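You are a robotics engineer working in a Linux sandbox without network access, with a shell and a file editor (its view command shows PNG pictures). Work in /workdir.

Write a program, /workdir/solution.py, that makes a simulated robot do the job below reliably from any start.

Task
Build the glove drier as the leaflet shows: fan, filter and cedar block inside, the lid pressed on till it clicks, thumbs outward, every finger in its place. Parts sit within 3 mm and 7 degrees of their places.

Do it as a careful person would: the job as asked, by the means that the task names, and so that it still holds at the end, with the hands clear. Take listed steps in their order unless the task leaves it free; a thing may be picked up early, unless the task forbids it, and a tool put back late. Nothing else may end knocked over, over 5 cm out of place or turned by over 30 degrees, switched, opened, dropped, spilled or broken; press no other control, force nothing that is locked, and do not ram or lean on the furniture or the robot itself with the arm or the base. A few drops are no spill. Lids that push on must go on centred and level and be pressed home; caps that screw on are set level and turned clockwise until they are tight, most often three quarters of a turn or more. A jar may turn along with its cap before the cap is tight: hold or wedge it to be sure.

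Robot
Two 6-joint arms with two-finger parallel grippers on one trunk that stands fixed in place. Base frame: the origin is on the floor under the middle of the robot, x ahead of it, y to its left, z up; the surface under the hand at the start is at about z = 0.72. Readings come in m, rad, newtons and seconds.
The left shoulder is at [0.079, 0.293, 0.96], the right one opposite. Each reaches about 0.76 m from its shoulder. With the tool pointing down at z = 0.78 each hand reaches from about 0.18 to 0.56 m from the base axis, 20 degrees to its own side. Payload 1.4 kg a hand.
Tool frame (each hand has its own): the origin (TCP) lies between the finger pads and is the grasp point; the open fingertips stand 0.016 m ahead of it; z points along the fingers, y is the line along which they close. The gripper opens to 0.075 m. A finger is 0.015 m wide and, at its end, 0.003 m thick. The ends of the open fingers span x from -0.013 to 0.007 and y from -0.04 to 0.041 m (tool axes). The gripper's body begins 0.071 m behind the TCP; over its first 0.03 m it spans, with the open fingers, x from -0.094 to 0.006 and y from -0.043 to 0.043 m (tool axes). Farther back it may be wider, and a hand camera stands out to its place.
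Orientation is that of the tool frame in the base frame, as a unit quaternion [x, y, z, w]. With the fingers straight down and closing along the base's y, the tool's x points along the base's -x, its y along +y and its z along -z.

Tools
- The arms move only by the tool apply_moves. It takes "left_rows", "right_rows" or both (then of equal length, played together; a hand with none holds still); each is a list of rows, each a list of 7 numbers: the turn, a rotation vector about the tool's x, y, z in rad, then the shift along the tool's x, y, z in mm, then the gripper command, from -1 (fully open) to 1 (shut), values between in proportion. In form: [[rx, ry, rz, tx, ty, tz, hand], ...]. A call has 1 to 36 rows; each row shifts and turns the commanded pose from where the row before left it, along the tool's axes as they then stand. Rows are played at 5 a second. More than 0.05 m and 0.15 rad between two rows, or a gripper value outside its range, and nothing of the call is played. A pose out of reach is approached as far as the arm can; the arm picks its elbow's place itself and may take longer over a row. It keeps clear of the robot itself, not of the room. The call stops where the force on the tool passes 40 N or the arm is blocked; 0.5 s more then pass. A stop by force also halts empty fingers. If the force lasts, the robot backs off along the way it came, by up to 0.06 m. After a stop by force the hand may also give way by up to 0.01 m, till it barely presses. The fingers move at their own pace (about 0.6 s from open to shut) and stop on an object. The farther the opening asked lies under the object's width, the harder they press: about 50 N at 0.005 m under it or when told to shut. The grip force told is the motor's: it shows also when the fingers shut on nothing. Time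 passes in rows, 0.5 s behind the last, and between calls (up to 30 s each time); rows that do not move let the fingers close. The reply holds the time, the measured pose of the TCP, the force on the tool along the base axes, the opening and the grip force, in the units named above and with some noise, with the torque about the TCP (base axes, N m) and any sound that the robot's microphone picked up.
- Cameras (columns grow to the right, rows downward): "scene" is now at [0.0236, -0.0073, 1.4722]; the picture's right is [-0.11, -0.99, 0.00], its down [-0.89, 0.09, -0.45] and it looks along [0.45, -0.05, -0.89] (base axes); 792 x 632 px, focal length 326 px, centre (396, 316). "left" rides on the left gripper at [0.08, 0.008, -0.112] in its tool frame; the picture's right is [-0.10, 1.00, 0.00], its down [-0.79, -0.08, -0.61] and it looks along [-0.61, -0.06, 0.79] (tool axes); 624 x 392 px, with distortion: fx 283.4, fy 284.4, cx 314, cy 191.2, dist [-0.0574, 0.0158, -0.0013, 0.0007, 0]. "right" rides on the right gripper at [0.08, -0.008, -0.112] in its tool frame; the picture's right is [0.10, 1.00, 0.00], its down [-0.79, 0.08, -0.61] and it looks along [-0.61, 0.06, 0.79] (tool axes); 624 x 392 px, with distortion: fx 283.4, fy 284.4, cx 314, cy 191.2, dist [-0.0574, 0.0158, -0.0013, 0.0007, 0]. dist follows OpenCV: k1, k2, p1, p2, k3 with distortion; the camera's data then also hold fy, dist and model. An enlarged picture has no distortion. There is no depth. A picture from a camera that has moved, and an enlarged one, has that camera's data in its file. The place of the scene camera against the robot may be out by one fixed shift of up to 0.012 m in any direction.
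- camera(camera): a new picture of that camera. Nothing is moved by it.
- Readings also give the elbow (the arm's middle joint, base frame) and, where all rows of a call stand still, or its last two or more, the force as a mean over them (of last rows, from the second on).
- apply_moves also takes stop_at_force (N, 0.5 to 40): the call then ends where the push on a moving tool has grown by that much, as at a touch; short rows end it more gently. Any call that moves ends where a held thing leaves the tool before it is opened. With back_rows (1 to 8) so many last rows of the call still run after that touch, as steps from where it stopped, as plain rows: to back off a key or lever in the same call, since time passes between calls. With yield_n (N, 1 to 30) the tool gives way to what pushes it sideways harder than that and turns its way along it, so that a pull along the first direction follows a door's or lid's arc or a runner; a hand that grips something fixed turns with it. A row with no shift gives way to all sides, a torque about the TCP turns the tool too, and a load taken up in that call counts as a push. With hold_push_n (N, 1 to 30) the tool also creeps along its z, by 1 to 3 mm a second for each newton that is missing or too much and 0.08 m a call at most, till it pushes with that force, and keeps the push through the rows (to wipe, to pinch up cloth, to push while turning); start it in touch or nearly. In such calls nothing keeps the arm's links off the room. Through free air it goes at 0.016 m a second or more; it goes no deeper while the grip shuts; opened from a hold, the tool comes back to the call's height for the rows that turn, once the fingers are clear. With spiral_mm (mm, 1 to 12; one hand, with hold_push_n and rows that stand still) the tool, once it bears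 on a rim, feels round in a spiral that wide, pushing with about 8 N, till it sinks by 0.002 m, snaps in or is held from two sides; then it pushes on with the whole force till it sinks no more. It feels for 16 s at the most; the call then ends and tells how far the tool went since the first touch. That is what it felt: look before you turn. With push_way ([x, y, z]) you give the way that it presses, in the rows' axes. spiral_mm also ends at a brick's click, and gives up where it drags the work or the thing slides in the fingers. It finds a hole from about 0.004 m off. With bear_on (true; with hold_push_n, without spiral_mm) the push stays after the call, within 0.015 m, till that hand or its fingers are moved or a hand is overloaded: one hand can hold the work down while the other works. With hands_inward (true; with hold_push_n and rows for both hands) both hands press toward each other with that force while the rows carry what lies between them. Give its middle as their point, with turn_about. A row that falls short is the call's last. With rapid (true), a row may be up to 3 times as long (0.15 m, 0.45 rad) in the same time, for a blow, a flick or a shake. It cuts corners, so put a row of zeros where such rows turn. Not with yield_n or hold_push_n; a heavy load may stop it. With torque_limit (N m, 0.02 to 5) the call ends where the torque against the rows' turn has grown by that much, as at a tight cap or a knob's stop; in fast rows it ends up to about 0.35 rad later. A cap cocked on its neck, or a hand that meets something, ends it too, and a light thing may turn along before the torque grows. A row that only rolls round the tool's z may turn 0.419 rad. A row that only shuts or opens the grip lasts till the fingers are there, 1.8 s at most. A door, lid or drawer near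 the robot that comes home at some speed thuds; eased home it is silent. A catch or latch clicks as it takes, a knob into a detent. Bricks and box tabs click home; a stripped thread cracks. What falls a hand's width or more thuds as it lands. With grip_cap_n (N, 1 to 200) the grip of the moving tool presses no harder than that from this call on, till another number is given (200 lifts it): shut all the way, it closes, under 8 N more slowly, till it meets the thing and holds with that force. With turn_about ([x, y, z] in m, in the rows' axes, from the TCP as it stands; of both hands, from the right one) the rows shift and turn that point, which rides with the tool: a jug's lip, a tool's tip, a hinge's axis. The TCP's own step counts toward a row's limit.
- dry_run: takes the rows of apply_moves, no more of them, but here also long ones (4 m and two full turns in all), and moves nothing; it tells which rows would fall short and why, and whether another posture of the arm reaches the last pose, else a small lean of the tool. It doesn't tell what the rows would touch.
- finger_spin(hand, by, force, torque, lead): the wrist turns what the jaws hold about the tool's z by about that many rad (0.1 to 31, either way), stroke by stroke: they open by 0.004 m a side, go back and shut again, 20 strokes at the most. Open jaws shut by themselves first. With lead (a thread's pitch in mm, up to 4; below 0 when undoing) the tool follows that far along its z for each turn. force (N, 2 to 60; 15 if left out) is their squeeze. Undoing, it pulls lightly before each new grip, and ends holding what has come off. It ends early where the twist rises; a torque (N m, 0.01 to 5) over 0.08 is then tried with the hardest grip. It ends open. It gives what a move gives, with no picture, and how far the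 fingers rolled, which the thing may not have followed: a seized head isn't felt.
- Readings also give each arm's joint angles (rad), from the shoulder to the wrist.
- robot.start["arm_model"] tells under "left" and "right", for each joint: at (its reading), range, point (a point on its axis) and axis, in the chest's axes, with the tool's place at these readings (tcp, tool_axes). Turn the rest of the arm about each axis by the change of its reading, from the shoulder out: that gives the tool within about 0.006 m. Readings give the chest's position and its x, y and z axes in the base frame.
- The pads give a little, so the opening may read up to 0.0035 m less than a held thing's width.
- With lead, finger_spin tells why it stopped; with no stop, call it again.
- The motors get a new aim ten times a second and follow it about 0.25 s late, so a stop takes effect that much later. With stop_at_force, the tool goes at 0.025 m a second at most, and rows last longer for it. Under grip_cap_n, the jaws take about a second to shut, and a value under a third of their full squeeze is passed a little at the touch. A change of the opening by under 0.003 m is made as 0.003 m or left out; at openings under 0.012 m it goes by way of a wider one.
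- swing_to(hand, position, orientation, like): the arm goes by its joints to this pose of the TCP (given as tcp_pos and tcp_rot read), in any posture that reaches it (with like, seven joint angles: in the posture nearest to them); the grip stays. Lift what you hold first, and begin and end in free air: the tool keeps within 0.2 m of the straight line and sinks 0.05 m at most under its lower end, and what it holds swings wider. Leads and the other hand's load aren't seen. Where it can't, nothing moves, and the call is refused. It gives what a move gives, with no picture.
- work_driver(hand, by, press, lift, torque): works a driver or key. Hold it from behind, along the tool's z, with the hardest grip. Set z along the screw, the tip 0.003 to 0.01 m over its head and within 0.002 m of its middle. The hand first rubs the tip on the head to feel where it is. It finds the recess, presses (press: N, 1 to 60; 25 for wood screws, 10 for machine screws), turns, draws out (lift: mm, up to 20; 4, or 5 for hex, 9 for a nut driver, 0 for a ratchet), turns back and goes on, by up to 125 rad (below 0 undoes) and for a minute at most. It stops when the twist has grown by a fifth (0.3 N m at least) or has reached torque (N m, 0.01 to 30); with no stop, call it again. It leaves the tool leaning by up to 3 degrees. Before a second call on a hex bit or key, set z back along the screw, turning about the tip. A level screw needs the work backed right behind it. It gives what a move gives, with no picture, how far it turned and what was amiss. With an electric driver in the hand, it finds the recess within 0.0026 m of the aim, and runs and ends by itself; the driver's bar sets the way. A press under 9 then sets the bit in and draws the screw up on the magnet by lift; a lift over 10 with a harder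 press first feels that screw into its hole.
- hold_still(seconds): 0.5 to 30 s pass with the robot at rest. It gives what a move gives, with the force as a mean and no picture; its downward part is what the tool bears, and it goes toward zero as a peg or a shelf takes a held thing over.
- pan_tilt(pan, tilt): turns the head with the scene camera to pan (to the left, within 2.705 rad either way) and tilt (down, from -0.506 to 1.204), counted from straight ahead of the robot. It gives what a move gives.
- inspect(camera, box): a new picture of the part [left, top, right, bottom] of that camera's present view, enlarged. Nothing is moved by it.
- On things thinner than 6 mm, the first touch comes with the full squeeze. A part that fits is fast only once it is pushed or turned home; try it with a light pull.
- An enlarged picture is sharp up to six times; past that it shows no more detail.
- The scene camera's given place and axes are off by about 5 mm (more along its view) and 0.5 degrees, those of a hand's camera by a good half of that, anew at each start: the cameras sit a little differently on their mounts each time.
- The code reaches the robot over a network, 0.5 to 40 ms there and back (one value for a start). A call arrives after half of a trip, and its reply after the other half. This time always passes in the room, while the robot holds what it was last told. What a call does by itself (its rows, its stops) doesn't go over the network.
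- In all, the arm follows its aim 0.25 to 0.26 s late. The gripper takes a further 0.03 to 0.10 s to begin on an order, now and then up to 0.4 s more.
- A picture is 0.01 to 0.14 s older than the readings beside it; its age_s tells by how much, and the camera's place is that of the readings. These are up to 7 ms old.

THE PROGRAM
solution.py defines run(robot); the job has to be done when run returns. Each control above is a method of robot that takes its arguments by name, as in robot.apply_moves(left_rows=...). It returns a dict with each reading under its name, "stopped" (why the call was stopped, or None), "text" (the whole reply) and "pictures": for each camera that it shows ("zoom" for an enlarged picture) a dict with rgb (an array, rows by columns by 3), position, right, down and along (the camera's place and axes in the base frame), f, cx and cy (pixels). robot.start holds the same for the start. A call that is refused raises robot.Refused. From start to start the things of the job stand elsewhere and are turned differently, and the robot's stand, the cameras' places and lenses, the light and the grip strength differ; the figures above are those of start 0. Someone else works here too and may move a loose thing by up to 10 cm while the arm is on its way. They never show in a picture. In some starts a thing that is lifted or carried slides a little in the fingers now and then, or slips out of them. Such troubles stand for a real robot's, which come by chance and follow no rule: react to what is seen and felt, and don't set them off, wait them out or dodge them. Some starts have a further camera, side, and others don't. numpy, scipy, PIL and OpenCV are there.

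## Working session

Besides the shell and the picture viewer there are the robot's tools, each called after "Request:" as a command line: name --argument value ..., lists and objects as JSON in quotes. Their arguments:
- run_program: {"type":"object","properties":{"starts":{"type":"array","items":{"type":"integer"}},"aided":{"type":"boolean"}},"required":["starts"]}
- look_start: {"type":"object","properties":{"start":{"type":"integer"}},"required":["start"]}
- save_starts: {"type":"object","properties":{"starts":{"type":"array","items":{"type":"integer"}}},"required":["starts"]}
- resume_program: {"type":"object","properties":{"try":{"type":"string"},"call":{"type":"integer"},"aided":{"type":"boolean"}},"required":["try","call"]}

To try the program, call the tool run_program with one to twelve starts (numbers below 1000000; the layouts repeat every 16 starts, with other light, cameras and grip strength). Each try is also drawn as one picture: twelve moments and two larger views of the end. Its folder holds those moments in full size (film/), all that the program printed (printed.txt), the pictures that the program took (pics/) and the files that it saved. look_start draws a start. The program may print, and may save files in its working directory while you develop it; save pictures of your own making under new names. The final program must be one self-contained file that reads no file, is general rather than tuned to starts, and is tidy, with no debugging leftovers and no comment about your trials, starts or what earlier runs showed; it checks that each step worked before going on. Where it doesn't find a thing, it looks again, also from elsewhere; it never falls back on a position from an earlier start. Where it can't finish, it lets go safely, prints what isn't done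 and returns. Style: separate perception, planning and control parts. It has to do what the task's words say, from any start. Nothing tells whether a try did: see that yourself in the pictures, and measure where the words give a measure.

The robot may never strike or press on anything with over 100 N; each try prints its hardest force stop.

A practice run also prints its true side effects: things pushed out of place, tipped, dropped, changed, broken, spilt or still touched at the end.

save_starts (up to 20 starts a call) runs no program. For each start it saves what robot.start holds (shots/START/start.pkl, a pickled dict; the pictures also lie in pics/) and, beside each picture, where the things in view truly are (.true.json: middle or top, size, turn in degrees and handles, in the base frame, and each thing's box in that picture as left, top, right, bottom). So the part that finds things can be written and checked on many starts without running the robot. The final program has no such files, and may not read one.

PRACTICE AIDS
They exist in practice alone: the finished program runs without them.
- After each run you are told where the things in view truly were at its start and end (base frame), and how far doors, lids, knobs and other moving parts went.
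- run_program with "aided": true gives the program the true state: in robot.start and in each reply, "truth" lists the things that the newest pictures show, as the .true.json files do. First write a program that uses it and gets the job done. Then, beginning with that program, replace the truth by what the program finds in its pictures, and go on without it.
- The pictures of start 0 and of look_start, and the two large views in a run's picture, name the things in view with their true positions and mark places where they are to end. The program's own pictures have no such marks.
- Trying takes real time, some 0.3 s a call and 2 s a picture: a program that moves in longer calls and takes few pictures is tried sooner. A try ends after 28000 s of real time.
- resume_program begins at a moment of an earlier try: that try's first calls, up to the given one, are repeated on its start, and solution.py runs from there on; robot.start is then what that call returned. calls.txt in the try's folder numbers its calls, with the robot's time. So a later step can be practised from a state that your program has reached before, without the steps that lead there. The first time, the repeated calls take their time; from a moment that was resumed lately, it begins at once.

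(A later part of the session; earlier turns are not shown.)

```bash
cd /workdir; cat src/e1_*.py src/e2_*.py src/e3_*.py
```

```text
# ======================================================================================
# Perception: what is known of the table
# ======================================================================================

def corners_of(*bodies):
    return np.vstack([carry(body.T, body.shape.corners) for body in bodies])


class World:
    """Everything on and round the table, in the robot's base frame."""

    def __init__(self):
        self.mat = Frame(shift(.45, 0, .729), None, mat_shape(), "mat")
        self.table = Frame(None, self.mat, block((-272, 600), 596, (-40, -9), WOOD), "table")
        self.plate = Frame(None, None, PLATE, "the robot's plate")
        self.walls = [Frame(None, self.mat, block((-700, 700), (side * 598, side * 700), (-9, 900), GREY), "wall")
                      for side in (1, -1)]
        self.trunk = Frame(None, None, TRUNK, "the robot's trunk")
        self.clutter, self.parts = [], []

    def bodies(self):
        """What is known well enough to be drawn."""
        return [self.mat, self.table, self.plate] + self.walls + self.parts

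    def in_the_way(self, but=None):
        return [body for body in self.bodies() + self.clutter + [self.trunk] if body is not but]

    def all_of(self, kind):
        return [part for part in self.parts if part.kind is kind]

    def ground(self, points):
        """The height of the mat or the table under points."""
        local = carry(inv(self.mat.T), points)[..., :2]
        on_mat = ((local > self.mat.shape.low[:2]) & (local < self.mat.shape.high[:2])).all(-1)
        return self.mat.T[2, 3] - np.where(on_mat, 0, MAT_THICKNESS)

    def floors(self, kind, point):
        """The heights at which a part may rest about a point: on the table, the mat, the base's floor or the lid."""
        floors = np.unique(self.ground(point + box(7 * MM, 7 * MM, 0)))
        for large, top in () if kind.large else ((BASE, 8 * MM), (LID, 4 * MM)):
            for support in self.all_of(large):
                if (np.abs(carry(inv(support.T), point)[:2]) < support.shape.high[:2] - 4 * MM).all():
                    floors = np.maximum(floors[-1:], support.T[2, 3] + top)
        return floors

    def put_down(self, part, eye, floor=None):
        """Slide a part along the line of sight from `eye` till it rests on a floor, or else on what is under it."""
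        way = (part.middle - eye) / (part.middle - eye)[2]
        part.T = moved(part.T, way * ((floor or self.mat.T[2, 3]) - corners_of(part)[:, 2].min()))
        if floor is None:
            corners, under = corners_of(part), self.floors(part.kind, part.middle)[0]
            if under <= self.mat.T[2, 3]:
                under = self.ground(corners - way * MAT_THICKNESS / 2)
            part.T = moved(part.T, way * (under - corners[:, 2]).max())

    def let_tip(self, part):
        """Turn a part about its middle as its weight would, where it lies over the mat's edge."""
        middle = part.middle
        skin = carry(part.T, part.shape.skin(2 * MM)) - middle

        def height(R):
            points = skin @ R.T
            return (self.ground(points + middle) - points[:, 2]).max()

        best = np.eye(3)
        for step in np.array([12, 8, 8, 4, 4, 4, 2, 2, 1]) * DEG:
            turns = [rot(rot(Z * bearing) @ X * step) @ best for bearing in np.arange(0, 360, 22.5) * DEG]
            best = min([best] + turns, key=lambda R: round(height(R) / (.1 * MM)))
        part.T = pose(best @ part.T[:3, :3], np.r_[middle[:2], height(best)] + best @ (part.T[:3, 3] - middle))

    def lies_flat(self, part):
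        height = np.abs(corners_of(part)[:, 2].min() - self.floors(part.kind, part.middle)).min()
        return part.kind.off_rest(part.T[2, :3]) < 1.5 * DEG and height < 1.5 * MM

    def can_stay(self, part):
        """Whether a part would stay as it is posed: clear of the others, with its weight over what it touches."""
        skin = carry(part.T, part.shape.skin(max(3 * MM, part.shape.reach / 15)))
        near = [body for body in [self.mat, self.table] + self.parts
                if body is not part and norm(body.middle - part.middle) < body.shape.reach + part.shape.reach]
        gaps = np.min([body.shape.distance(carry(inv(body.T), skin)) for body in near], 0)
        sunk = self.ground(skin[:, None] + box(2.5 * MM, 2.5 * MM, 0)).min(1) - skin[:, 2]
        if (gaps < -3 * MM).mean() > .03 or sunk.max() > 4 * MM:
            return False
        gaps = np.min([gaps] + [body.shape.distance(carry(inv(body.T), skin)) for body in self.clutter], 0)
        feet = skin[gaps < 2.5 * MM, :2].astype(np.float32)
        return len(feet) > 2 and cv2.pointPolygonTest(cv2.convexHull(feet), tuple(part.middle[:2]), True) > -3 * MM

    def loose_prior(self, part, place=3 * MM, angle=4 * DEG):
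        if self.lies_flat(part):
            return Prior(part, (place, place, .3 * MM), (.3 * DEG, .3 * DEG, angle))
        return Prior(part, (place, place, 1.5 * MM), angle)

    def table_spots(self):
        """Points a little above the table, all over where parts may be."""
        spots = carry(self.mat.T, grid((.24, .03), (.57, .03), 0, 0, 0, 0)[:, :3] + (-.02, 0, 6 * MM))
        return spots[Obstacles(self.clutter + [self.trunk]).gaps(spots[:, None], 0., .01) > 0]

    def in_work_area(self, point):
        x, y, _ = carry(inv(self.mat.T), point)
        return -.31 < x < .24 and abs(y) < .6


class Head:
    """The scene camera."""

    POSES = [(0., 1.05), (0., 1.15), (.1, .98), (-.1, 1.1)]

    def __init__(self, robot):
        self.robot, self.frame, self.whole = robot, None, None

    def turn(self, pan, tilt):
        self.robot.pan_tilt(pan=pan, tilt=tilt)
        picture = self.robot.camera(camera="scene")["pictures"]["scene"]
        self.frame = Frame(View.mount(picture))
        self.whole = View.of(picture, self.frame)

    def _enlarged(self, box):
        return View.of(self.robot.inspect(camera="scene", box=[int(v) for v in box])["pictures"]["zoom"], self.frame)

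    def picture(self, points):
        """An enlarged picture that holds the points, with a frame of its own."""
        view = self._enlarged(self.whole.box_round(points, 8, 6))
        view.frame = self.frame.copy()
        return view

    def mosaic(self, zoom=3):
        """Enlarged pictures of all that the arms can reach, joined into one view."""
        pixels = self.whole.project(box((.12, .92), .66, (.72, .72)))
        tile, low, high = self.whole.size // zoom, pixels.min(0), pixels.max(0)
        counts = np.minimum(np.ceil((high - low) / tile), zoom).astype(int)
        first = np.clip((low + high - counts * tile) // 2, 0, self.whole.size - counts * tile)
        views = [self._enlarged([*(first + tile * at), *(first + tile * at + tile)]) for at in np.ndindex(*counts)]
        offsets = [np.round(views[0].centre - view.centre).astype(int) for view in views]
        image = np.zeros((*(offsets[-1] + views[-1].size)[::-1], 3), np.uint8)
        for (left, top), view in zip(offsets, views):
            image[top:top + view.size[1], left:left + view.size[0]] = view.image
        return View(image, views[0].f, views[0].centre, self.frame)


def locate_mat(world, view):
    """Find the mat by its green felt, and correct the scene camera's place by it and by the robot's plate."""
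    small = view.shrunk(3)
    red, green, blue = cv2.split(cv2.GaussianBlur(small.image.astype(np.float32), (0, 0), 1))
    felt = (1.76 * green > red + blue + 2) & (green > np.maximum(red, blue))
    felt = cv2.morphologyEx(felt.astype(np.uint8), cv2.MORPH_OPEN, np.ones((5, 5)))
    _, labels, stats, _ = cv2.connectedComponentsWithStats(felt)
    areas = np.r_[0, stats[1:, cv2.CC_STAT_AREA]]
    points = small.at_height(np.argwhere(areas[labels] > .25 * areas.max())[:, ::-1], world.mat.T[2, 3])[:, :2]
    if len(points) < 500:
        raise Trouble("the mat isn't in view")
    (_, right), (far, left) = np.percentile(points, (3, 97), axis=0)
    world.mat.T = shift(far - 96 * MM, (right + left) / 2, world.mat.T[2, 3])
    mat, camera = Prior(world.mat, (.02, .04, 0), (0, 0, 2 * DEG)), Prior(view.frame, 8 * MM, .5 * DEG)
    on_mat = [(small, [world.mat], world.bodies())]
    search(on_mat, mat, grid((.024, .002), (.06, .002), 0, 0, 0, (.03, .005)), 1.5)
    fit(on_mat, [mat, camera], (4, 3, 2))
    against_table = corners_of(world.table)[:, 0].min() < corners_of(world.plate)[:, 0].max() + 20 * MM
    traced = [world.mat] + [world.plate] * int(against_table)
    fit([(small, traced, world.bodies())], [mat, camera], (9, 9, 5, 3), 500)
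    fit([(view, traced, world.bodies())], [mat, camera], (5, 3, 2, 1.3), 500)
    if Outline(view, [world.mat], world.bodies()).agreement()[0][0] < .5:
        raise Trouble("the mat's edges aren't where its felt is")
# ======================================================================================
# Perception: finding parts by their colours and silhouettes
# ======================================================================================

def hue_masks(view, world):
    """For each hue of the job, the pixels that show it, after a white balance on the mat and the table."""
    pixels = np.stack(np.meshgrid(*[np.linspace(2, n - 3, 40) for n in view.size]), -1)
    _, expected, which = cast_rays(view.frame.T[:3, 3], view.rays(pixels).reshape(-1, 3), world.bodies())
    ratios = (expected / (view.colours(pixels).reshape(-1, 3) + 1))[(which == 0) | (which == 1)]
    gain = np.median(ratios, 0) if len(ratios) > 20 else np.ones(3)
    on_mat = cv2.dilate(view.paint(np.zeros(view.size[::-1], np.uint8), world.mat.shape, world.mat.T), np.ones((7, 7))) > 0
    hue, sat, value = cv2.split(cv2.cvtColor((view.image * gain).astype(np.float32), cv2.COLOR_RGB2HSV))

    def band(low, high, least_sat, least_value=22):
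        return ((hue - low) % 360 < high - low) & (sat > least_sat) & (value > least_value)

    rules = {"rust": band(-10, 26, .47, 30) | band(26, 38, .7, 170), "yellow": band(39, 64, .6, 45) | band(34, 39, .8, 35),
             "teal": band(162, 193, .35) | band(140, 162, .52, 40) | band(110, 162, .25) & ~on_mat,
             "blue": band(193, 232, .35, 30), "purple": band(240, 320, .3),
             "ground": band(85, 155, .17, 38) & (sat < .45) | band(26, 58, .3, 70) | band(26, 58, .25, 130),
             "white": (value > 85) & (sat < .3), "black": (value <= 85) & (sat < .3) | (value < 32)}
    masks, taken = {}, np.zeros(hue.shape, bool)
    for name, rule in rules.items():
        masks[name], taken = rule & ~taken, rule | taken
    return masks


def opened(mask, size):
    kernel = cv2.getStructuringElement(cv2.MORPH_ELLIPSE, (size, size))
    return cv2.morphologyEx(mask.astype(np.uint8), cv2.MORPH_OPEN, kernel)


def attitudes(kind):
    """The ways in which a part of this kind can lie on level ground."""
    for up in kind.ups:
        order = len(kind.symmetries) if up[2] == 1 else 1
        for yaw in np.arange(0, 2 * np.pi / order - 1e-6, (5 if kind.large else 15) * DEG):
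            yield rot(Z * yaw) @ aligning(up, Z)


class Survey:
    """The parts that one view shows.

    `hands` are the robot's own bodies, which may hide them. A `witness` is another survey of the
    same state of things, whose picture helps to tell how a part lies.
    """

    PIXEL = 1.6 * MM

    def __init__(self, world, view, hands, witness=None):
        self.world, self.view, self.eye = world, view, view.frame.T[:3, 3]
        self.hands, self.witness = [body.copy() for body in hands], witness
        self.small = view.shrunk(max(round(view.f * self.PIXEL / (self.eye[2] - .72) / 1.15), 1))
        self.hues = hue_masks(self.small, world)
        self.beyond = cv2.dilate(1 - self._cover([world.table], 1).astype(np.uint8), np.ones((7, 7))) > 0
        self.behind = self.beyond | self._cover(world.clutter, 3)
        self.hidden = self._cover([world.plate], 5) | self._cover(hands, 11)

    def _cover(self, bodies, grow):
        mask = np.zeros(self.small.image.shape[:2], np.uint8)
        for body in bodies:
            self.small.paint(mask, body.shape, body.T)
        return cv2.dilate(mask, np.ones((grow, grow))) > 0

    def outline_clutter(self):
        """Wall off the big things behind the mat, strip by strip: the leaflet leans back, those beside it are low."""
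        world, other = self.world, ~self.hues["ground"] & ~self._cover([self.world.plate] + self.world.parts, 5)
        other = 1 - opened(~other, 5)
        big = cv2.dilate(opened(other & ~self.beyond & ~self.hidden, 45), np.ones((31, 31))) & opened(other, 17)
        big = (cv2.dilate(big, np.ones((5, 5))) & other > 0) & ~self.hidden
        points = self.small.at_height(np.argwhere(big)[:, ::-1], world.mat.T[2, 3] - MAT_THICKNESS)
        x, y, _ = carry(inv(world.mat.T), points).T / MM
        solids = []
        for left in range(-600, 600, 30):
            front = np.min(x[(y > left - 3) & (y < left + 33) & (np.abs(y) < 580) & (x > 115)], initial=330) - 3
            top = (front + 130, 270) if abs(left + 15) < 320 else (front - 8, 62)
            solids.append(Solid(np.r_[box((front, 600), (left, left + 30), (-9, -9)),
                                      box((top[0], 600), (left, left + 30), (top[1], top[1]))], WHITE, traced=False))
        world.clutter = [Frame(None, world.mat, Shape(solids), "things at the back")]
        self.behind = self.beyond | self._cover(world.clutter, 3)

    def sees(self, points):
        """Which of the points are in the picture, with nothing known before them."""
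        distance, _, _ = cast_rays(self.eye, unit(points - self.eye), self.world.bodies() + self.hands)
        return self.view.shows(self.view.project(points), 12) & (distance > norm(points - self.eye))

    def _evidence(self, hue, ignoring=None):
        """A map: 1 where the hue is unaccounted for, -1 where the ground shows, about 0 where nothing can be told."""
        others, plain = [part for part in self.world.parts if part is not ignoring], hue in ("white", "black")
        alike = self._cover([part for part in others if plain or part.kind.hue == hue], 5)
        evidence = np.where(self._cover(others, 3), 0, np.where(self.behind, -1, -.15))
        evidence[self.hues["ground"]] = -1
        evidence[self.hues[hue]] = np.where(self.behind, 0 if plain else .5, 1)[self.hues[hue]]
        evidence[self.hidden | alike & (evidence > 0)] = 0
        return evidence.astype(np.float32)

    def _slide(self, kind, R, centre, evidence, reach):
        """The best place for a silhouette within `reach` pixels of `centre`, as a guess: (score, attitude, middle)."""
        T = pose(R, centre - R @ kind.shape.centre)
        pixels = self.small.project(carry(T, kind.shape.corners))
        low, high = np.floor(pixels.min(0)).astype(int), np.ceil(pixels.max(0)).astype(int) + 1
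        if (high - low).max() > 600:
            return -np.inf, R, centre
        stamp = np.zeros((high - low)[::-1], np.float32)
        View(stamp, self.small.f, self.small.centre - low, self.view.frame).paint(stamp, kind.shape, T)
< truncated 122 characters >AREST)
        _, best, _, at = cv2.minMaxLoc(cv2.matchTemplate(window, stamp, cv2.TM_CCORR))
        return best, R, self.small.at_height(self.small.project(centre) + at - reach, centre[2])

    def _tilted(self, kind, guess, evidence):
        """A guess with its attitude improved by small turns."""
        for step in np.array([10, 10, 10, 5]) * DEG:
            turned = [self._slide(kind, rot(axis * step) @ guess[1], guess[2], evidence, 5) for axis in (X, -X, Y, -Y, Z, -Z)]
            guess = max([guess] + turned, key=lambda g: g[0])
        return guess

    def sights(self, part):
        """The part in this picture and in those of the witnesses, each with a camera frame of its own."""
        near = [body for body in self.world.bodies() if norm(body.middle - part.middle) < body.shape.reach + .15]
        view = self.view.cropped(corners_of(part), 36)
        view.frame = view.frame.copy()
        return [(view, [part], near + self.hands)] + (self.witness.sights(part) if self.witness else [])

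    def rate(self, part, evidence=None, sights=None):
        """How well the part explains the pictures and how much of it is seen, both from 0 to 1."""
        evidence = self._evidence(part.kind.hue, part) if evidence is None else evidence
        inside = self.small.paint(np.zeros(evidence.shape, np.uint8), part.shape, part.T)
        left, top, width, height = cv2.boundingRect(inside)
        window = np.s_[max(top - 6, 0):top + height + 6, max(left - 6, 0):left + width + 6]
        inside, evidence = inside[window], evidence[window]
        ring = cv2.dilate(inside, np.ones((9, 9))) > cv2.dilate(inside, np.ones((5, 5)))
        core = evidence[cv2.erode(inside, np.ones((3, 3))) > 0]
        hits, misses = (core > 0).sum(), (core == -1).sum() + (evidence[ring] == 1).sum()
        shares, counts = np.array([Outline(*sight, 150).agreement(1.4)[0] for sight in sights or self.sights(part)]).T
        framed = self.view.shows(self.view.project(corners_of(part))).mean()
        rating = shares @ counts / max(counts.sum(), 1) * hits / max(hits + 2 * misses, 1)
        return rating, (core != 0).sum() / max(len(core), 1) * framed

    def _try(self, kind, guess, evidence, floor=None, leaning=False):
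        """Fit a guess to the edges, level on a floor or else freely; gives (merit, part).

        For a part that may be `leaning` on something, what this picture can't tell is sought in the witnesses'.
        """
        _, R, there = guess
        part, free = Part(kind, pose(R, there - R @ kind.shape.centre)), floor is None
        height = 3 * MM if self.witness and free else .1 * MM
        self.world.put_down(part, self.eye, floor)
        sights = self.sights(part)
        cameras = [Prior(view.frame, 1.2 * MM, 0) for view, _, _ in sights[1:]]
        if leaning:
            search(sights, Prior(part, .01, .3, aligning(Z, part.middle - self.eye)),
                   grid(0, 0, (.02, .002), (.42, .07), (.42, .07), 0), 2.5)
        for spreads in ((6, 4, 2.5) if self.witness else (4, 2.5), (2, 1.3)):
            if not leaning:
                self.world.put_down(part, self.eye, floor)
            before = part.local
            fit(sights, [Prior(part, (5 * MM, 5 * MM, height), np.array([free, free, 1]) * 8 * DEG)] + cameras, spreads, 120)
            part.keep_spin(before)
        rating, seen = self.rate(part, evidence, sights)
        upright = part.T[2, 2] > .7
        plain = rating > .6 and upright and not free and len(self.world.floors(kind, part.middle)) == 1
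        part.doubtful = seen < .5 or not (plain or self.witness and rating > .68)
        merit = rating * min(.65 + seen, 1) * self.world.in_work_area(part.middle)
        return merit * (1 - .08 * free - .06 * (not upright) - .25 * (not self.world.can_stay(part))), part

    def _tipped(self, part):
        """A guess at how a part lies if it has tipped over the mat's edge."""
        part = Part(part.kind, part.T)
        for _ in range(2):
            self.world.let_tip(part)
            self.world.put_down(part, self.eye)
        return 0, part.T[:3, :3], part.middle

    def _explain(self, kind, blob, evidence):
        """The best pose for a part of this kind on a blob of pixels, as (merit, part)."""
        low, high = blob.min(0), blob.max(0)
        way = self.small.rays((low + high) / 2)
        centre = self.small.at_height((low + high) / 2, self.world.mat.T[2, 3] + .02)
        size = self.small.f * kind.shape.reach / norm(centre - self.eye)
        if len(blob) < size ** 2 * (.3 if kind.large else .04) or way[2] > -.3 or not self.world.in_work_area(centre):
            return 0, None
        reach = int(max((high - low).max() / 2 - size / 2, size * .7))
        guesses = sorted((self._slide(kind, R, centre, evidence, reach) for R in attitudes(kind)), key=lambda g: -g[0])
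        guesses = [g for g in guesses if g[0] > max(.7 * guesses[0][0], 0)]
        guesses = guesses[:4] + [g for g in guesses[4:] if g[1][2, 2] > .9][:1]
        tried = [(0, None)] + [self._try(kind, guess, evidence, floor) for guess in guesses
                               for floor in self.world.floors(kind, guess[2])]
        astride = [part for _, part in sorted(tried[1:], key=lambda t: -t[0]) if np.ptp(self.world.ground(corners_of(part)))]
        if max(merit for merit, _ in tried) < .88 and not kind.large:
            tried += [self._try(kind, self._tipped(part), evidence) for part in astride[:4]]
        if max(merit for merit, _ in tried) < .75 and not kind.large:
            tilted = sorted((self._tilted(kind, guess, evidence) for guess in guesses), key=lambda g: -g[0])[:2]
            tried += [self._try(kind, guess, evidence) for guess in tilted + guesses[:2]]
        if max(merit for merit, _ in tried) < .65 and self.witness:
            tried += [self._try(kind, (0, part.T[:3, :3], part.middle), evidence, leaning=True)
                      for _, part in sorted(tried[1:], key=lambda t: -t[0])[:4]]
        merit, part = max(tried, key=lambda t: t[0])
        if part and not self.witness and merit < .88:
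            part.doubtful |= any(m > merit - .12 and abs(rival.T[2, 2] - part.T[2, 2]) > .3 for m, rival in tried if rival)
        return merit, part

    def find(self, wanted, least=.33):
        """Add parts of the wanted kinds to the world, one for each time that a kind is listed, best matches first."""
        wanted, known = list(wanted), {}
        for hue in ("rust", "yellow", "teal", "purple", "blue", "white", "black"):
            while any(kind.hue == hue for kind in wanted):
                evidence = self._evidence(hue)
                joined = cv2.dilate(opened(evidence == 1, 3 if hue in ("white", "black") else 2), np.ones((5, 5)))
                count, labels = cv2.connectedComponents(joined)
                tried = [(0, None)]
                for blob in (cv2.findNonZero(((labels == k) & (evidence == 1)).astype(np.uint8)) for k in range(1, count)):
                    for kind in dict.fromkeys(kind for kind in wanted if kind.hue == hue):
                        key = kind, blob.tobytes()
                        if key not in known:
                            known[key] = self._explain(kind, blob[:, 0], evidence)
                        tried.append(known[key])
                merit, part = max(tried, key=lambda t: t[0])
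                if merit < least:
                    break
                part.merit = merit
                self.world.parts.append(part)
                wanted.remove(part.kind)
                known = {key: result for key, result in known.items()
                         if result[1] is None or norm(result[1].middle - part.middle) > 2 * part.shape.reach}

    def promise(self, points, kinds):
        """For points on the table, how likely it is that a part of these kinds is there without having been found."""
        unexplained = np.max([opened(self._evidence(kind.hue) == 1, 3) for kind in kinds], 0).astype(np.float32)
        nearby = cv2.remap(cv2.blur(unexplained, (17, 17)), self.small.project(points)[None].astype(np.float32), None, 0)[0]
        covered = Obstacles(self.world.parts).gaps(points[:, None], 0., .01) < 0
        return np.where(covered, 0, 1 + 20 * ~self.sees(points) + 300 * nearby)

    def confirms(self, part, earlier):
        """Whether a part is where it is thought to be, for all that this and an earlier view by the same camera show."""
        inside = self._cover([part], 3) & ~self.hidden & ~earlier.hidden
        change = np.abs(self.small.image[inside].astype(int) - earlier.small.image[inside]).max(1, initial=0)
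        if (change > 30).sum() <= .02 * len(change) and not part.doubtful:
            return True
        rating, seen = self.rate(part)
        return rating > .35 or seen < .3

    def find_in(self, seat):
        """Add the part that sits in a seat to the world, if there is one."""
        part = Part(seat.kind, seat.T)
        fit(self.sights(part), [Prior(part, 1.5 * MM, 3 * DEG)], (6, 4, 2, 1.3), 120)
        part.keep_spin(seat.T)
        rating, seen = self.rate(part)
        if rating > .45 and seen > .3:
            self.world.parts.append(part)

    def relocate(self, base, holders):
        """Find the drier again, with all that is built into it, if it has been shifted."""
        built = [part for part in self.world.parts if part.hangs_from(base)]
        for reach in (0, .02, .12):
            before, coarse = base.T, [(self.small, built, self.world.bodies() + self.hands)]
            prior = Prior(base, (.05, .05, 0), (0, 0, .3))
            if reach:
                search(coarse, prior, grid((reach, .004), (reach, .004), 0, 0, 0, (.1 + 3 * reach, .03)))
                fit(coarse, [prior], (4, 3))
            fine = self.view, built, coarse[0][2]
            fit([fine], [prior], (3, 2, 1.3), 120)
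            shares, counts = np.array(Outline(*fine, 120).agreement()).T
            if shares @ counts > .55 * counts.sum():
                return fit([fine], [seated_prior(seat) for seat in holders], (4, 2.5, 1.3), 120)
            base.T = before
        raise Trouble("the drier can't be made out")
# ======================================================================================
# Perception: looking through a hand's camera
# ======================================================================================

def locate_eye(arm, views):
    """Find where the camera sits on the gripper, from views of the fingers with their openings."""
    sights = []
    for view, width in views:
        fingers = [Frame(shift(0, side * width / 2, 0), arm.tool, shape) for side, shape in zip((1, -1), FINGERS)]
        sights.append((view, fingers, fingers + [arm.body]))
    prior = Prior(arm.eye, 3 * MM, .004, arm.tool.T[:3, :3])
    search(sights, prior, grid((7 * MM, .7 * MM), (7 * MM, .7 * MM), (6 * MM, 1.5 * MM), 0, 0, 0), 1.5)
    fit(sights, [prior], (5, 3, 2, 1.5))


def in_hand_prior(arm, loose=1.):
    """The held part can slide along the pads and turn between them more easily than it can do anything else."""
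    place, angle = np.array([1.5 * loose, min(.7 * loose, 1), 1.5 * loose]), np.array([min(loose, 2), 2.5 * loose, min(loose, 2)])
    return Prior(arm.held, place * MM, angle * DEG, arm.tool.T[:3, :3], inv(arm.held.local)[:3, 3])


def seated_prior(seat):
    """The base may slide, and what is built on it may rock a little in its seat."""
    if seat.holder is None:
        return Prior(seat.part, (MM, MM, .1 * MM), (.02 * DEG, .02 * DEG, .4 * DEG))
    prior = Prior(seat.part, .4 * MM, (.1 if seat.kind.large else 1) * DEG, pivot=np.zeros(3))
    prior.mean = seat.local @ prior.handle
    return prior


def drier_priors(seat):
    """For the part in a seat and those under it."""
    return [seated_prior(seat)] + (drier_priors(seat.holder) if seat.holder else [])


def refind_load(arm, sights):
    """Search for the held part in the fingers, where it may have slid, unless it is about where it was."""
    part, tried = arm.held, []
    sights, before = [(view, [part], scene) for view, _, scene in sights], part.local
    for reach, swing in ((0, 0), (9 * MM, 12 * DEG), (24 * MM, 48 * DEG)):
        part.local = before
        prior = in_hand_prior(arm, max(reach / (2 * MM), 1))
        if reach:
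            search(sights[:1], prior, grid((reach, 1.5 * MM), 0, (reach, 1.5 * MM), 0, (swing, 3 * DEG), 0), 1.5)
        fit(sights, [prior], (4, 2.5, 1.5), 120)
        part.keep_spin(before)
        shares, counts = np.array([Outline(*sight, 120).agreement(1.6)[0] for sight in sights]).T
        tried.append((shares @ counts / max(counts.sum(), 1) - 4 * reach, reach, part.local))
        if tried[-1][0] > .68:
            break
    _, reach, best = max(tried, key=lambda t: t[0])
    part.local = best if reach else before


def look(world, arm, focus=None, priors=(), head=None):
    """Fit the tool's pose, and the frames of the priors, to new pictures, and teach the arm's calibration.

    The points of `focus` are also seen enlarged, by the hand's camera and by the `head`. Gives, for
    each body, the share of its edges that were found and their number.
    """
    free, wide = [prior.frame for prior in priors], arm.picture()
    scene = world.bodies() + arm.hand()
    traced = [world.mat] + [part for part in world.parts if not part.doubtful or part in free]
    sights, priors = [(wide, traced, scene)], list(priors)
    if focus is not None:
        sights.append((arm.picture(focus), traced, scene))
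    if head:
        sights.append((head.picture(focus), traced, scene + arm.limbs))
        priors.append(Prior(sights[-1][0].frame, .8 * MM, .02 * DEG))
    if arm.held in free:
        refind_load(arm, sights)
        priors[free.index(arm.held)].mean = arm.held.local @ priors[free.index(arm.held)].handle
    spins = {part: part.local for part in free if part in world.parts}
    tool = Prior.from_covariance(arm.tool, arm.model.covariance())
    doubt = tool.sigma[3:].max() + tool.sigma[:3].max() / .25
    if doubt > .02:
        reach, eye = min(2.5 * doubt, .16), Prior(arm.tool, .01, doubt, arm.eye.T[:3, :3], arm.eye.local[:3, 3])
        search([(wide, [body for body in traced if body is not arm.held], scene)], eye,
               grid(0, 0, 0, (reach, .012), (reach, .012), (reach * .7, .03)), 3.)
        fit(sights[:1], [tool], (6, 6, 5), 100)
    fit(sights[:1], [tool, *priors], (5, 3), 100)
    covariance = fit(sights, [tool, *priors], (5, 3, 2, 1.3), 160)
    for part, before in spins.items():
        part.keep_spin(before)
    found = np.array([Outline(*sight, 160).agreement(1.3 * np.sqrt(sight[0].f / wide.f)) for sight in sights[:2]])
    counts = found[..., 1].sum(0)
    shares = found.prod(-1).sum(0) / np.maximum(counts, 1)
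    if shares @ counts > .5 * counts.sum():
        arm.model.learn(arm.tool.T, covariance[:6, :6])
    arm.tool.T = arm.model.pose(arm.q)
    return dict(zip(traced, zip(shares, counts)))
```

```bash
cd /workdir; cat src/h1_*.py src/h2_*.py src/h3_*.py
```

```text
# ======================================================================================
# The job: keeping track of things
# ======================================================================================

class Workplace:
    """The robot's arms and head with what they know of the table, where parts of the given kinds are to be found."""

    def __init__(self, robot, kinds):
        self.kinds, self.world, self.head = kinds, World(), Head(robot)
        self.arms = [Arm(robot, name) for name in SIDES]
        self.overview, self.looks, self.spots, self.searched = None, [], None, None

    def obstacles(self, arm):
        others = [body for other in self.arms if other is not arm for body in other.hand() + other.limbs]
        return Obstacles(self.world.in_the_way(but=arm.held) + others)

    def travel(self, arm, q):
        """Take one arm to a posture, with the other out of its way."""
        for other in self.arms:
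            if other is not arm:
                self.park(other)
        arm.travel(q, self.obstacles(arm))

    def park(self, arm):
        if np.abs(arm.q - arm.rest).max() > .1:
            arm.travel(arm.rest, self.obstacles(arm))

    def missing(self):
        kinds = list(self.kinds)
        for part in self.world.parts:
            kinds.remove(part.kind)
        return kinds

    def _new_overview(self, view):
        return Survey(self.world, view, [body for arm in self.arms for body in arm.hand() + arm.limbs])

    def get_ready(self):
        """Clear the view, find the mat and the parts, and get to know the arms."""
        for arm in self.arms:
            arm.follow(timed(arm, [arm.q, arm.rest]))
        self._first_overview()
        self.overview.find(self.missing())
        self.overview.outline_clutter()
        for arm in self.arms:
            self._calibrate(arm)
        self.search_anew()
        self._clear_doubts()

    def _first_overview(self):
        """Turn the head one way after another till it makes out the mat, the base and the lid."""
        for pan, tilt in Head.POSES:
            self.head.turn(pan, tilt)
            view, self.world.parts, self.world.clutter = self.head.mosaic(), [], []
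            try:
                locate_mat(self.world, view)
            except Trouble as trouble:
                note(trouble)
                continue
            self.overview = self._new_overview(view)
            self.overview.outline_clutter()
            self.overview.find([BASE, LID])
            if len(self.world.parts) == 2:
                return
        raise Trouble("the drier's base and lid can't be found")

    def _calibrate(self, arm):
        """Learn where the camera sits on the gripper, and how the arm differs from its readings."""
        postures = [arm.model.readings(pose(rot(-Y * lean) @ rot(Z * yaw * arm.side) @ DOWNWARD,
                                            carry(self.world.mat.T, (x, y * arm.side, z))))
                    for x, y, z, yaw, lean in [(-.1, .08, .17, -.3, .1), (-.04, .1, .19, -.5, .6),
                                               (-.09, .28, .15, 1., .1), (-.08, .2, .15, -1.3, .15)]]
        for k, q in enumerate(q for q in postures if joint_room(q) > .03):
            self.travel(arm, q)
            if k == 0:
                views = [(arm.picture(), arm.width)]
                arm.set_grip(25 * MM)
                views.append((arm.picture(carry(arm.tool.T, box(.02, .03, (-.04, .02)))), arm.width))
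                locate_eye(arm, views)
                arm.set_grip(OPEN)
            look(self.world, arm)

    def survey(self, holders):
        """Look over the table again; gives the parts that aren't where they were, which are forgotten.

        The `holders` are the filled seats whose parts carry others, the base's first.
        """
        for arm in self.arms:
            self.park(arm)
        base, earlier, self.overview = holders[0].part, self.overview, self._new_overview(self.head.mosaic())
        self.overview.relocate(base, holders)
        gone = [part for part in self.world.parts if part is not base and not self.overview.confirms(part, earlier)]
        gone = [part for part in self.world.parts if any(part.hangs_from(other) for other in gone)]
        self.world.parts = [part for part in self.world.parts if part not in gone]
        if gone:
            self.search_anew()
        return gone

    def search_anew(self):
        """Forget where missing parts have been looked for."""
        self.spots = self.world.table_spots()
        self.searched = np.zeros(len(self.spots))

    def find_missing(self, open_seats):
        for seat in open_seats:
            if seat.kind in self.missing() and not any(seat.guides(part) for part in self.world.parts):
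                self.overview.find_in(seat)
        known = list(self.world.parts)
        self.overview.find(self.missing())
        for part in self.world.parts:
            part.doubtful |= part not in known
        self._clear_doubts()

    def _look_closer(self, spot, instead_of=None):
        """Look for what is missing about a spot, through a hand's camera and from a new side; gives that survey."""
        earlier = [self.overview] + [survey for there, survey in self.looks if norm(there - spot) < .04]
        arm, q = plan_view(self.world, self.arms, spot, np.array([survey.eye for survey in earlier]))
        self.travel(arm, q)
        look(self.world, arm)
        view = arm.picture(spot + box(.06, .06, .025) * (2.5 if instead_of and instead_of.kind.large else 1))
        view.frame = arm.eye.copy()
        if instead_of:
            self.world.parts.remove(instead_of)
        survey = Survey(self.world, view, arm.hand(), earlier[-1])
        self.looks.append((spot, survey))
        survey.find(self.missing())
        return survey

    def _likeliest_spot(self):
        """Where to look next for what is missing, if anywhere: the more often a spot was seen, the less it promises."""
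        promise = self.overview.promise(self.spots, self.missing()) * .08 ** self.searched
        nearness = np.exp(-(norm(self.spots[:, None] - self.spots) / .04) ** 2)
        return self.spots[(nearness @ promise * promise ** .5).argmax()] if promise.max() > 1.7 else None

    def _clear_doubts(self):
        """Look closer at doubtful parts, and then, while any is missing, at the likeliest places first."""
        checked, self.looks = [], []
        while True:
            doubtful = [part for part in self.world.parts if part.doubtful
                        and sum(norm(part.middle - spot) < .03 for spot in checked) < 2]
            spot = doubtful[0].middle if doubtful else self._likeliest_spot() if self.missing() else None
            if spot is None:
                return
            checked.append(spot)
            distance = norm((self.spots - spot)[:, :2])
            seen = distance < .035
            try:
                seen |= self._look_closer(spot, *doubtful[:1]).sees(self.spots) & (distance < .07)
            except Trouble as trouble:
                note(f"no closer look: {trouble}")
            self.searched += seen * (not doubtful)
# ======================================================================================
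# The job: taking parts up and putting them in their places
# ======================================================================================

def strayed(part, grasp):
    """Whether a held part sits in the fingers so differently from a grasp that plans for it no longer hold."""
    off = twist(grasp.T, inv(part.local))
    return norm(off[:3]) > 3.5 * MM or norm(off[3:]) > 6 * DEG


def check_hold(arm):
    if arm.width < 3 * MM:
        raise Trouble(f"the {arm.held.name} has left the fingers")


def take_hold(place, part, visit):
    """Shut the fingers on a part, after making sure from close by where it is."""
    arm, grasp, world = visit.arm, visit.grasp, place.world
    part.T = part.T @ visit.symmetry
    planned, arm.opening = part.T, visit.opening

    def tool_at(distance):
        return backed_off(part.T @ grasp.T @ visit.skew, visit.way, distance)

    def see(**leeway):
        before = part.T
        share, count = look(world, arm, corners_of(part), [world.loose_prior(part, **leeway)], place.head)[part]
        if share < .4 or count < 12:
            part.T, part.doubtful = before, True
            raise Trouble(f"the {part.name} isn't seen where it was")
        if norm(twist(planned, part.T) / np.repeat([8 * MM, 12 * DEG], 3)) > 1:
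            raise Trouble(f"the {part.name} stands otherwise than was thought")

    place.travel(arm, arm.posture_for(tool_at(visit.STAND_OFF)))
    see()
    arm.glide(tool_at(28 * MM))
    arm.settle(tool_at(28 * MM), np.zeros(3), 2 * MM, 2 * DEG, height=5 * MM, tries=3)
    see(place=1 * MM, angle=1.5 * DEG)
    arm.glide(tool_at(1 * MM), 6 * MM)
    arm.settle(tool_at(0), np.zeros(3), 1.2 * MM, 1.2 * DEG)
    miss = twist(tool_at(0), arm.tool.T)
    if norm(miss[:3]) > 6 * MM:
        raise Trouble(f"the hand stays {norm(miss[:3]) / MM:.0f} mm short of the {part.name}")
    arm.set_grip(0, part.kind.squeeze)
    if not -4.5 * MM < arm.width - grasp.width < 2.5 * MM:
        width, part.doubtful = arm.width, True
        arm.set_grip(visit.opening)
        raise Trouble(f"the fingers shut to {width / MM:.0f} mm on the {part.name}")
    off = twist(tool_at(0), arm.tool.T) * [1, 0, 1, 0, 1, 0]
    part.parent, part.local, arm.held, arm.heard = arm.tool, inv(twisted(grasp.T, off)), part, ""


def lift(place, arm, height):
    arm.glide(moved(arm.tool.T, height * Z), 6 * MM)
    check_hold(arm)
    look(place.world, arm, corners_of(arm.held), [in_hand_prior(arm)], place.head)


def let_go(visit):
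    arm = visit.arm
    arm.held.hang_from(None)
    arm.held = None
    arm.set_grip(min(visit.opening, visit.grasp.width + 10 * MM))
    arm.glide(backed_off(arm.tool.T, visit.way, visit.STAND_OFF), 6 * MM)


class Placing:
    """Setting a held part down at the pose T on the mat."""

    def __init__(self, place, visit, T):
        self.place, self.visit, self.arm, self.part, self._T = place, visit, visit.arm, visit.arm.held, T
        self.kind, self.hover = self.part.kind, 20 * MM

    @property
    def T(self):
        return self._T

    def tool_at(self, gap, yaw=0.):
        """The tool's pose when the part is that far above its place, and turned by that much."""
        T = pose(rot(Z * yaw) @ self.T[:3, :3], self.T[:3, 3] + gap * Z)
        return T @ self.visit.symmetry @ inv(self.part.local)

    def see(self, loose):
        check_hold(self.arm)
        look(self.place.world, self.arm, corners_of(self.part), [in_hand_prior(self.arm, loose)], self.place.head)

    def approach(self):
        self.place.travel(self.arm, self.arm.posture_for(self.tool_at(self.hover)))
        self.see(1.)

    def finish(self):
        arm, part = self.arm, self.part
        arm.glide(self.tool_at(5 * MM), 4 * MM)
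        arm.settle(self.tool_at(3 * MM), part.local[:3, 3], 3 * MM, .8 * DEG)
        arm.glide(self.tool_at(-1.5 * MM), 2 * MM, False)
        let_go(self.visit)
        self.place.world.put_down(part, part.middle + Z)
        look(self.place.world, arm, corners_of(part), [self.place.world.loose_prior(part)], self.place.head)


class Fitting(Placing):
    """Putting a held part into its seat and pressing it home."""

    def __init__(self, place, visit, seat):
        super().__init__(place, visit, None)
        self.seat, self.hover = seat, self.kind.sinks + 15 * MM

    @property
    def T(self):
        return self.seat.T

    @property
    def gap(self):
        return self.seat.misfit(self.part)[1]

    def see(self, loose):
        """Look at the part and at what it goes onto; the latter has to be where it is thought to be."""
        check_hold(self.arm)
        priors = [in_hand_prior(self.arm, loose)] + drier_priors(self.seat.holder)
        focus = np.vstack([corners_of(self.part), carry(self.T, box(.02, .02, (-.005, .02)))])
        found = look(self.place.world, self.arm, focus, priors, self.place.head)
        shares, counts = np.array([found[part] for part in found if part.hangs_from(self.seat.base)]).T
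        if shares @ counts < .4 * counts.sum():
            raise Trouble("the drier isn't seen where it was")

    def line_up(self, yaw=0.):
        """Stand just above the seat's mouth, so that lowering leads into it."""
        arm, mouth, point = self.arm, self.kind.sinks, self.part.local[:3, 3]
        arm.glide(self.tool_at(mouth + 7 * MM, yaw), 3 * MM)
        arm.settle(self.tool_at(mouth, yaw), point, 1 * MM, .8 * DEG, 6 * MM, 3 * MM, 5)
        self.see(.4)
        arm.settle(self.tool_at(mouth, yaw), point, .8 * MM, .8 * DEG, 6 * MM, 3 * MM, 8)

    def enter(self):
        """Lower the part through the seat's mouth, feeling for that if it bears on the rim; tells whether it is in."""
        arm, mouth = self.arm, self.kind.sinks
        self.line_up()
        arm.lower(self.gap - mouth + 3 * MM)
        arm.lower(4 * MM)
        if self.gap > mouth - 3.5 * MM and self.seat.misfit(self.part)[0] < 3 * MM:
            arm.push(-Z, np.clip(self.kind.push, 2, 10), 3, spiral_mm=4 if self.kind.push else 3)
        self.see(.6)
        aside, gap, angle = self.seat.misfit(self.part)
        return aside < 3.5 * MM and gap < mouth - 2.5 * MM and angle < 7 * DEG

    def press(self):
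        """Push the part home, the harder the more often that has been tried; the lid has to be heard to click."""
        arm, seat = self.arm, self.seat
        force, seat.presses = self.kind.forces[min(seat.presses, len(self.kind.forces) - 1)], seat.presses + 1
        arm.glide(self.tool_at(min(self.gap, 1 * MM)), 3 * MM, False)
        for _ in range(3 if self.kind is LID else int(force > 0)):
            if force > 10:
                arm.bear(-Z * force, self.T[:3, 3])
            arm.push(-Z, force, 10)
            if self.clicked():
                break

    def clicked(self):
        self.seat.clicked |= "snap" in self.arm.heard or "click" in self.arm.heard
        return self.seat.clicked

    def finish(self):
        for _ in range(4):
            if self.seat.guides(self.part) or self.enter():
                break
            self.arm.glide(moved(self.arm.tool.T, (self.hover - self.gap) * Z), 4 * MM)
            self.see(2.)
            if strayed(self.part, self.visit.grasp):
                raise Trouble(f"the {self.seat.name} has shifted in the fingers")
        else:
            raise Trouble(f"the {self.seat.name} doesn't enter its seat")
        self.press()
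        self.part.T = self.T @ shift(0, 0, max(self.gap, 0)) @ self.visit.symmetry
        let_go(self.visit)
        self.check()

    def check(self):
        """With the hand clear, make sure that the part sits in its seat."""
        part, seat = self.part, self.seat
        part.T = part.T @ inv(self.visit.symmetry)
        part.hang_from(seat.holder.part)
        for leeway in (3, 1.5):
            priors = [Prior(part, leeway * MM, 2 * DEG)] + drier_priors(seat.holder)
            share, count = look(self.place.world, self.arm, corners_of(part), priors, self.place.head)[part]
            aside, gap, angle = seat.misfit(part)
            if share > .4 and aside < 1.8 * MM and abs(gap) < 1.8 * MM and angle < 4 * DEG:
                break
        else:
            part.hang_from(None)
            part.doubtful = share < .5
            raise Trouble(f"the {seat.name} doesn't sit right")
        if self.kind is LID and not self.clicked() and (gap > .7 * MM or seat.presses < 3):
            part.hang_from(None)
            raise Trouble("the lid hasn't clicked")
        part.T, seat.part = blend(seat.T, part.T, .5), part


class Slotting(Fitting):
    """The filter has next to no play, neither between the base's walls nor between the ribs further down."""

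    RIBS = 27.3 * MM

    def enter(self):
        """Go in between the walls askew, turn straight so that they centre the filter, and rock it into the slots."""
        arm, point = self.arm, self.part.local[:3, 3]
        askew = max((22 * DEG, -22 * DEG), key=lambda yaw: joint_room(arm.model.readings(self.tool_at(self.hover, yaw))))
        self.line_up(askew)
        arm.glide(self.tool_at(self.RIBS + 4.5 * MM, askew), 3 * MM)
        arm.settle(self.tool_at(self.RIBS + 4.5 * MM, askew), point, 1 * MM, .8 * DEG, height=1 * MM)
        arm.glide(self.tool_at(self.RIBS + 4.5 * MM), 4 * MM, False)
        self.see(.6)
        arm.settle(self.tool_at(self.RIBS), point, 1 * MM, .6 * DEG, 3.5 * MM, 1.5 * MM, 4)
        arm.lower(self.gap - self.RIBS + 1 * MM)
        for swing in np.array([2, 3, 3, 4, 4]) * DEG:
            arm.rock(Z, point, swing)
            arm.lower(1 * MM, 1)
            self.see(1.)
            if self.gap < self.RIBS - 2.5 * MM and self.seat.misfit(self.part)[2] < 1.5 * DEG:
                return True
        return False
# ======================================================================================
# The job: the leaflet, step by step
# ======================================================================================

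class Builder:
    MOST_SETBACKS, MOST_GOES = 8, 20

    def __init__(self, robot):
        self.foundation, self.steps = leaflet_steps()
        self.place = Workplace(robot, [seat.kind for seat in [self.foundation] + self.steps])
        self.world, self.arms = self.place.world, self.place.arms
        self.errands = 6

    def left_to_do(self):
        return [seat for seat in self.steps if seat.part is None]

    def loose_parts(self):
        return [part for part in self.world.parts if not part.hangs_from(self.foundation.part)]

    def build(self):
        self.place.get_ready()
        self.foundation.part = self.world.all_of(BASE)[0]
        self.carry_on()

    def carry_on(self):
        goes, setbacks = [], []
        while True:
            self.take_stock()
            if not self.left_to_do():
                return
            seat = self.left_to_do()[0]
            if setbacks.count(seat) >= self.MOST_SETBACKS or goes.count(seat) >= self.MOST_GOES:
                raise Trouble(f"the {seat.name} couldn't be fitted")
            goes.append(seat)
            try:
                self.work_on(seat)
            except Trouble as trouble:
                note(f"{seat.name}: {trouble}")
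                setbacks.append(seat)
                self.free_hands()

    def take_stock(self):
        """Check that everything, fitted or loose, is still where it was, and find again what isn't."""
        gone = self.place.survey([seat for seat in dict.fromkeys(step.holder for step in self.steps) if seat.part])
        for part in gone:
            note(f"the {part.name} isn't where it was")
        for seat in self.steps:
            if seat.part in gone:
                seat.part = None
        self.place.find_missing([seat for seat in self.left_to_do() if seat.holder.part])

    def choose(self, seat):
        """The loose part that is best moved next on the way to filling a seat, and the leg that moves it."""
        errand = self.errands > 0 and self.fetch_early()
        self.errands = self.errands - 1 if errand else 0
        if errand:
            return errand
        parts = [part for part in self.loose_parts() if part.kind is seat.kind]
        if not parts:
            self.place.search_anew()
            raise Trouble("it can't be found")
        parts.sort(key=lambda part: -part.middle[1] - seat.guides(part))
        cost, chosen, leg = np.inf, None, None
        for grasps, part in itertools.product((seat.kind.grasps, seat.kind.all_grasps), parts):
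            if cost > (REGRASP_TOLL + 3 if grasps is seat.kind.grasps else 3 * REGRASP_TOLL):
                its_cost, its_leg = Planner(self.world, part, self.arms, grasps).transfer(seat)
                if its_cost < cost:
                    cost, chosen, leg = its_cost, part, its_leg
        return (chosen, leg) if leg else self.make_room(parts[:1])

    def aside(self, part, shun):
        """A leg that takes a part to a handier place on the mat, away from the parts to `shun`."""
        seat = next(seat for seat in self.left_to_do() if seat.kind is part.kind)
        return Planner(self.world, part, self.arms, part.kind.all_grasps).transfer(seat, shun)[1]

    def hardship(self, part, ghosts=()):
        """The cost of the easiest way to take a part up."""
        start = Planner(self.world, part, self.arms, part.kind.all_grasps, ghosts=ghosts).start()
        return start.best.min() if start.best_visit() else np.inf

    def fetch_early(self):
        """A part that will be hard to get at once the drier has grown before it, and a leg that fetches it now."""
        ghosts = [Frame(seat.T, None, seat.kind.shape) for seat in self.left_to_do()]
        base = self.foundation.part
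        for part in self.loose_parts():
            if part.middle[0] > base.middle[0] and not any(seat.kind is part.kind for seat in self.steps[:4]):
                later = self.hardship(part, ghosts)
                leg = later > 4.5 and self.hardship(part) + 2 < later and self.aside(part, [base])
                if leg:
                    return part, leg
        return None

    def make_room(self, blocked):
        """A part that stands in the way of the last of the `blocked` ones, and a leg that takes it aside."""
        part = blocked[-1]
        movable = [other for other in self.loose_parts() if other not in blocked and not other.kind.large
                   and norm(other.middle - part.middle) < .19 + other.shape.reach]
        visit = Planner(self.world, part, self.arms, part.kind.all_grasps, movable).start().best_visit()
        if not visit or not visit.blockers or len(blocked) > 3:
            raise Trouble(f"no hand can get at the {part.name}")
        for other in visit.blockers:
            leg = self.aside(other, blocked)
            if leg:
                return other, leg
        return self.make_room(blocked + visit.blockers[:1])

    def work_on(self, seat):
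        """Take a part to a seat, or to a place from which it can be taken there."""
        part, (visit, stop, next_visit) = self.choose(seat)
        arm = visit.arm
        attempted = part.T @ visit.symmetry @ visit.grasp.T @ visit.skew
        try:
            take_hold(self.place, part, visit)
            if seat.guides(part) and (seat.presses < len(part.kind.forces) or part.kind is LID):
                visit.symmetry = seat.symmetry_of(part)
                return Fitting(self.place, visit, seat).finish()
            lift(self.place, arm, 25 * MM + seat.guides(part) * part.kind.sinks)
            placing = self.approach(next_visit, seat if stop is None else None, stop)
            attempted = placing.tool_at(0)
            placing.finish()
        except Trouble:
            arm.failures.append(attempted)
            raise

    def approach(self, visit, seat, stop):
        """Bring the held part over its seat or its stop; where it slides in the fingers, plan anew."""
        arm, part = visit.arm, visit.arm.held
        for _ in range(4):
            if strayed(part, visit.grasp):
                stop, visit = Planner(self.world, part, [arm], [arm.grasp()]).release(seat)
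            if stop is None:
                placing = (Slotting if part.kind is FILTER else Fitting)(self.place, visit, seat)
            else:
                placing = Placing(self.place, visit, stop)
            placing.approach()
            if not strayed(part, visit.grasp):
                return placing
        raise Trouble(f"the {part.name} keeps sliding in the fingers")

    def free_hands(self):
        """After trouble: back away, and set down what is still held."""
        for arm in self.arms:
            for last_try in (False, False, True):
                try:
                    self._free(arm, last_try)
                    break
                except Trouble as trouble:
                    note(f"freeing the {arm.name} hand: {trouble}")

    def _free(self, arm, at_once):
        part = arm.held
        if part:
            arm.set_grip(0, part.kind.squeeze)
        if part and (arm.width < 3 * MM or at_once):
            self.world.parts.remove(part)
            self.place.search_anew()
            arm.held = part = None
            arm.set_grip(min(arm.width + 15 * MM, OPEN))
        if part is None:
            return arm.back_away()
        seats = [seat for seat in self.steps if seat.kind is part.kind and seat.holder.part and not seat.part]
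        if any(seat.misfit(part)[0] < 6 * MM and seat.misfit(part)[1] < .6 * part.kind.sinks for seat in seats):
            return let_go(Visit(arm, None, arm.grasp(), OPEN, 0))
        lift(self.place, arm, 35 * MM)
        stop, visit = Planner(self.world, part, [arm], [arm.grasp()]).release()
        self.approach(visit, None, stop).finish()


def run(robot):
    builder = Builder(robot)
    try:
        builder.build()
    except (Trouble, robot.Refused) as trouble:
        note(f"giving up: {trouble}")
        builder.free_hands()
    left = builder.left_to_do()
    note("not done: " + ", ".join(seat.name for seat in left) if left else "the glove drier is built")
```

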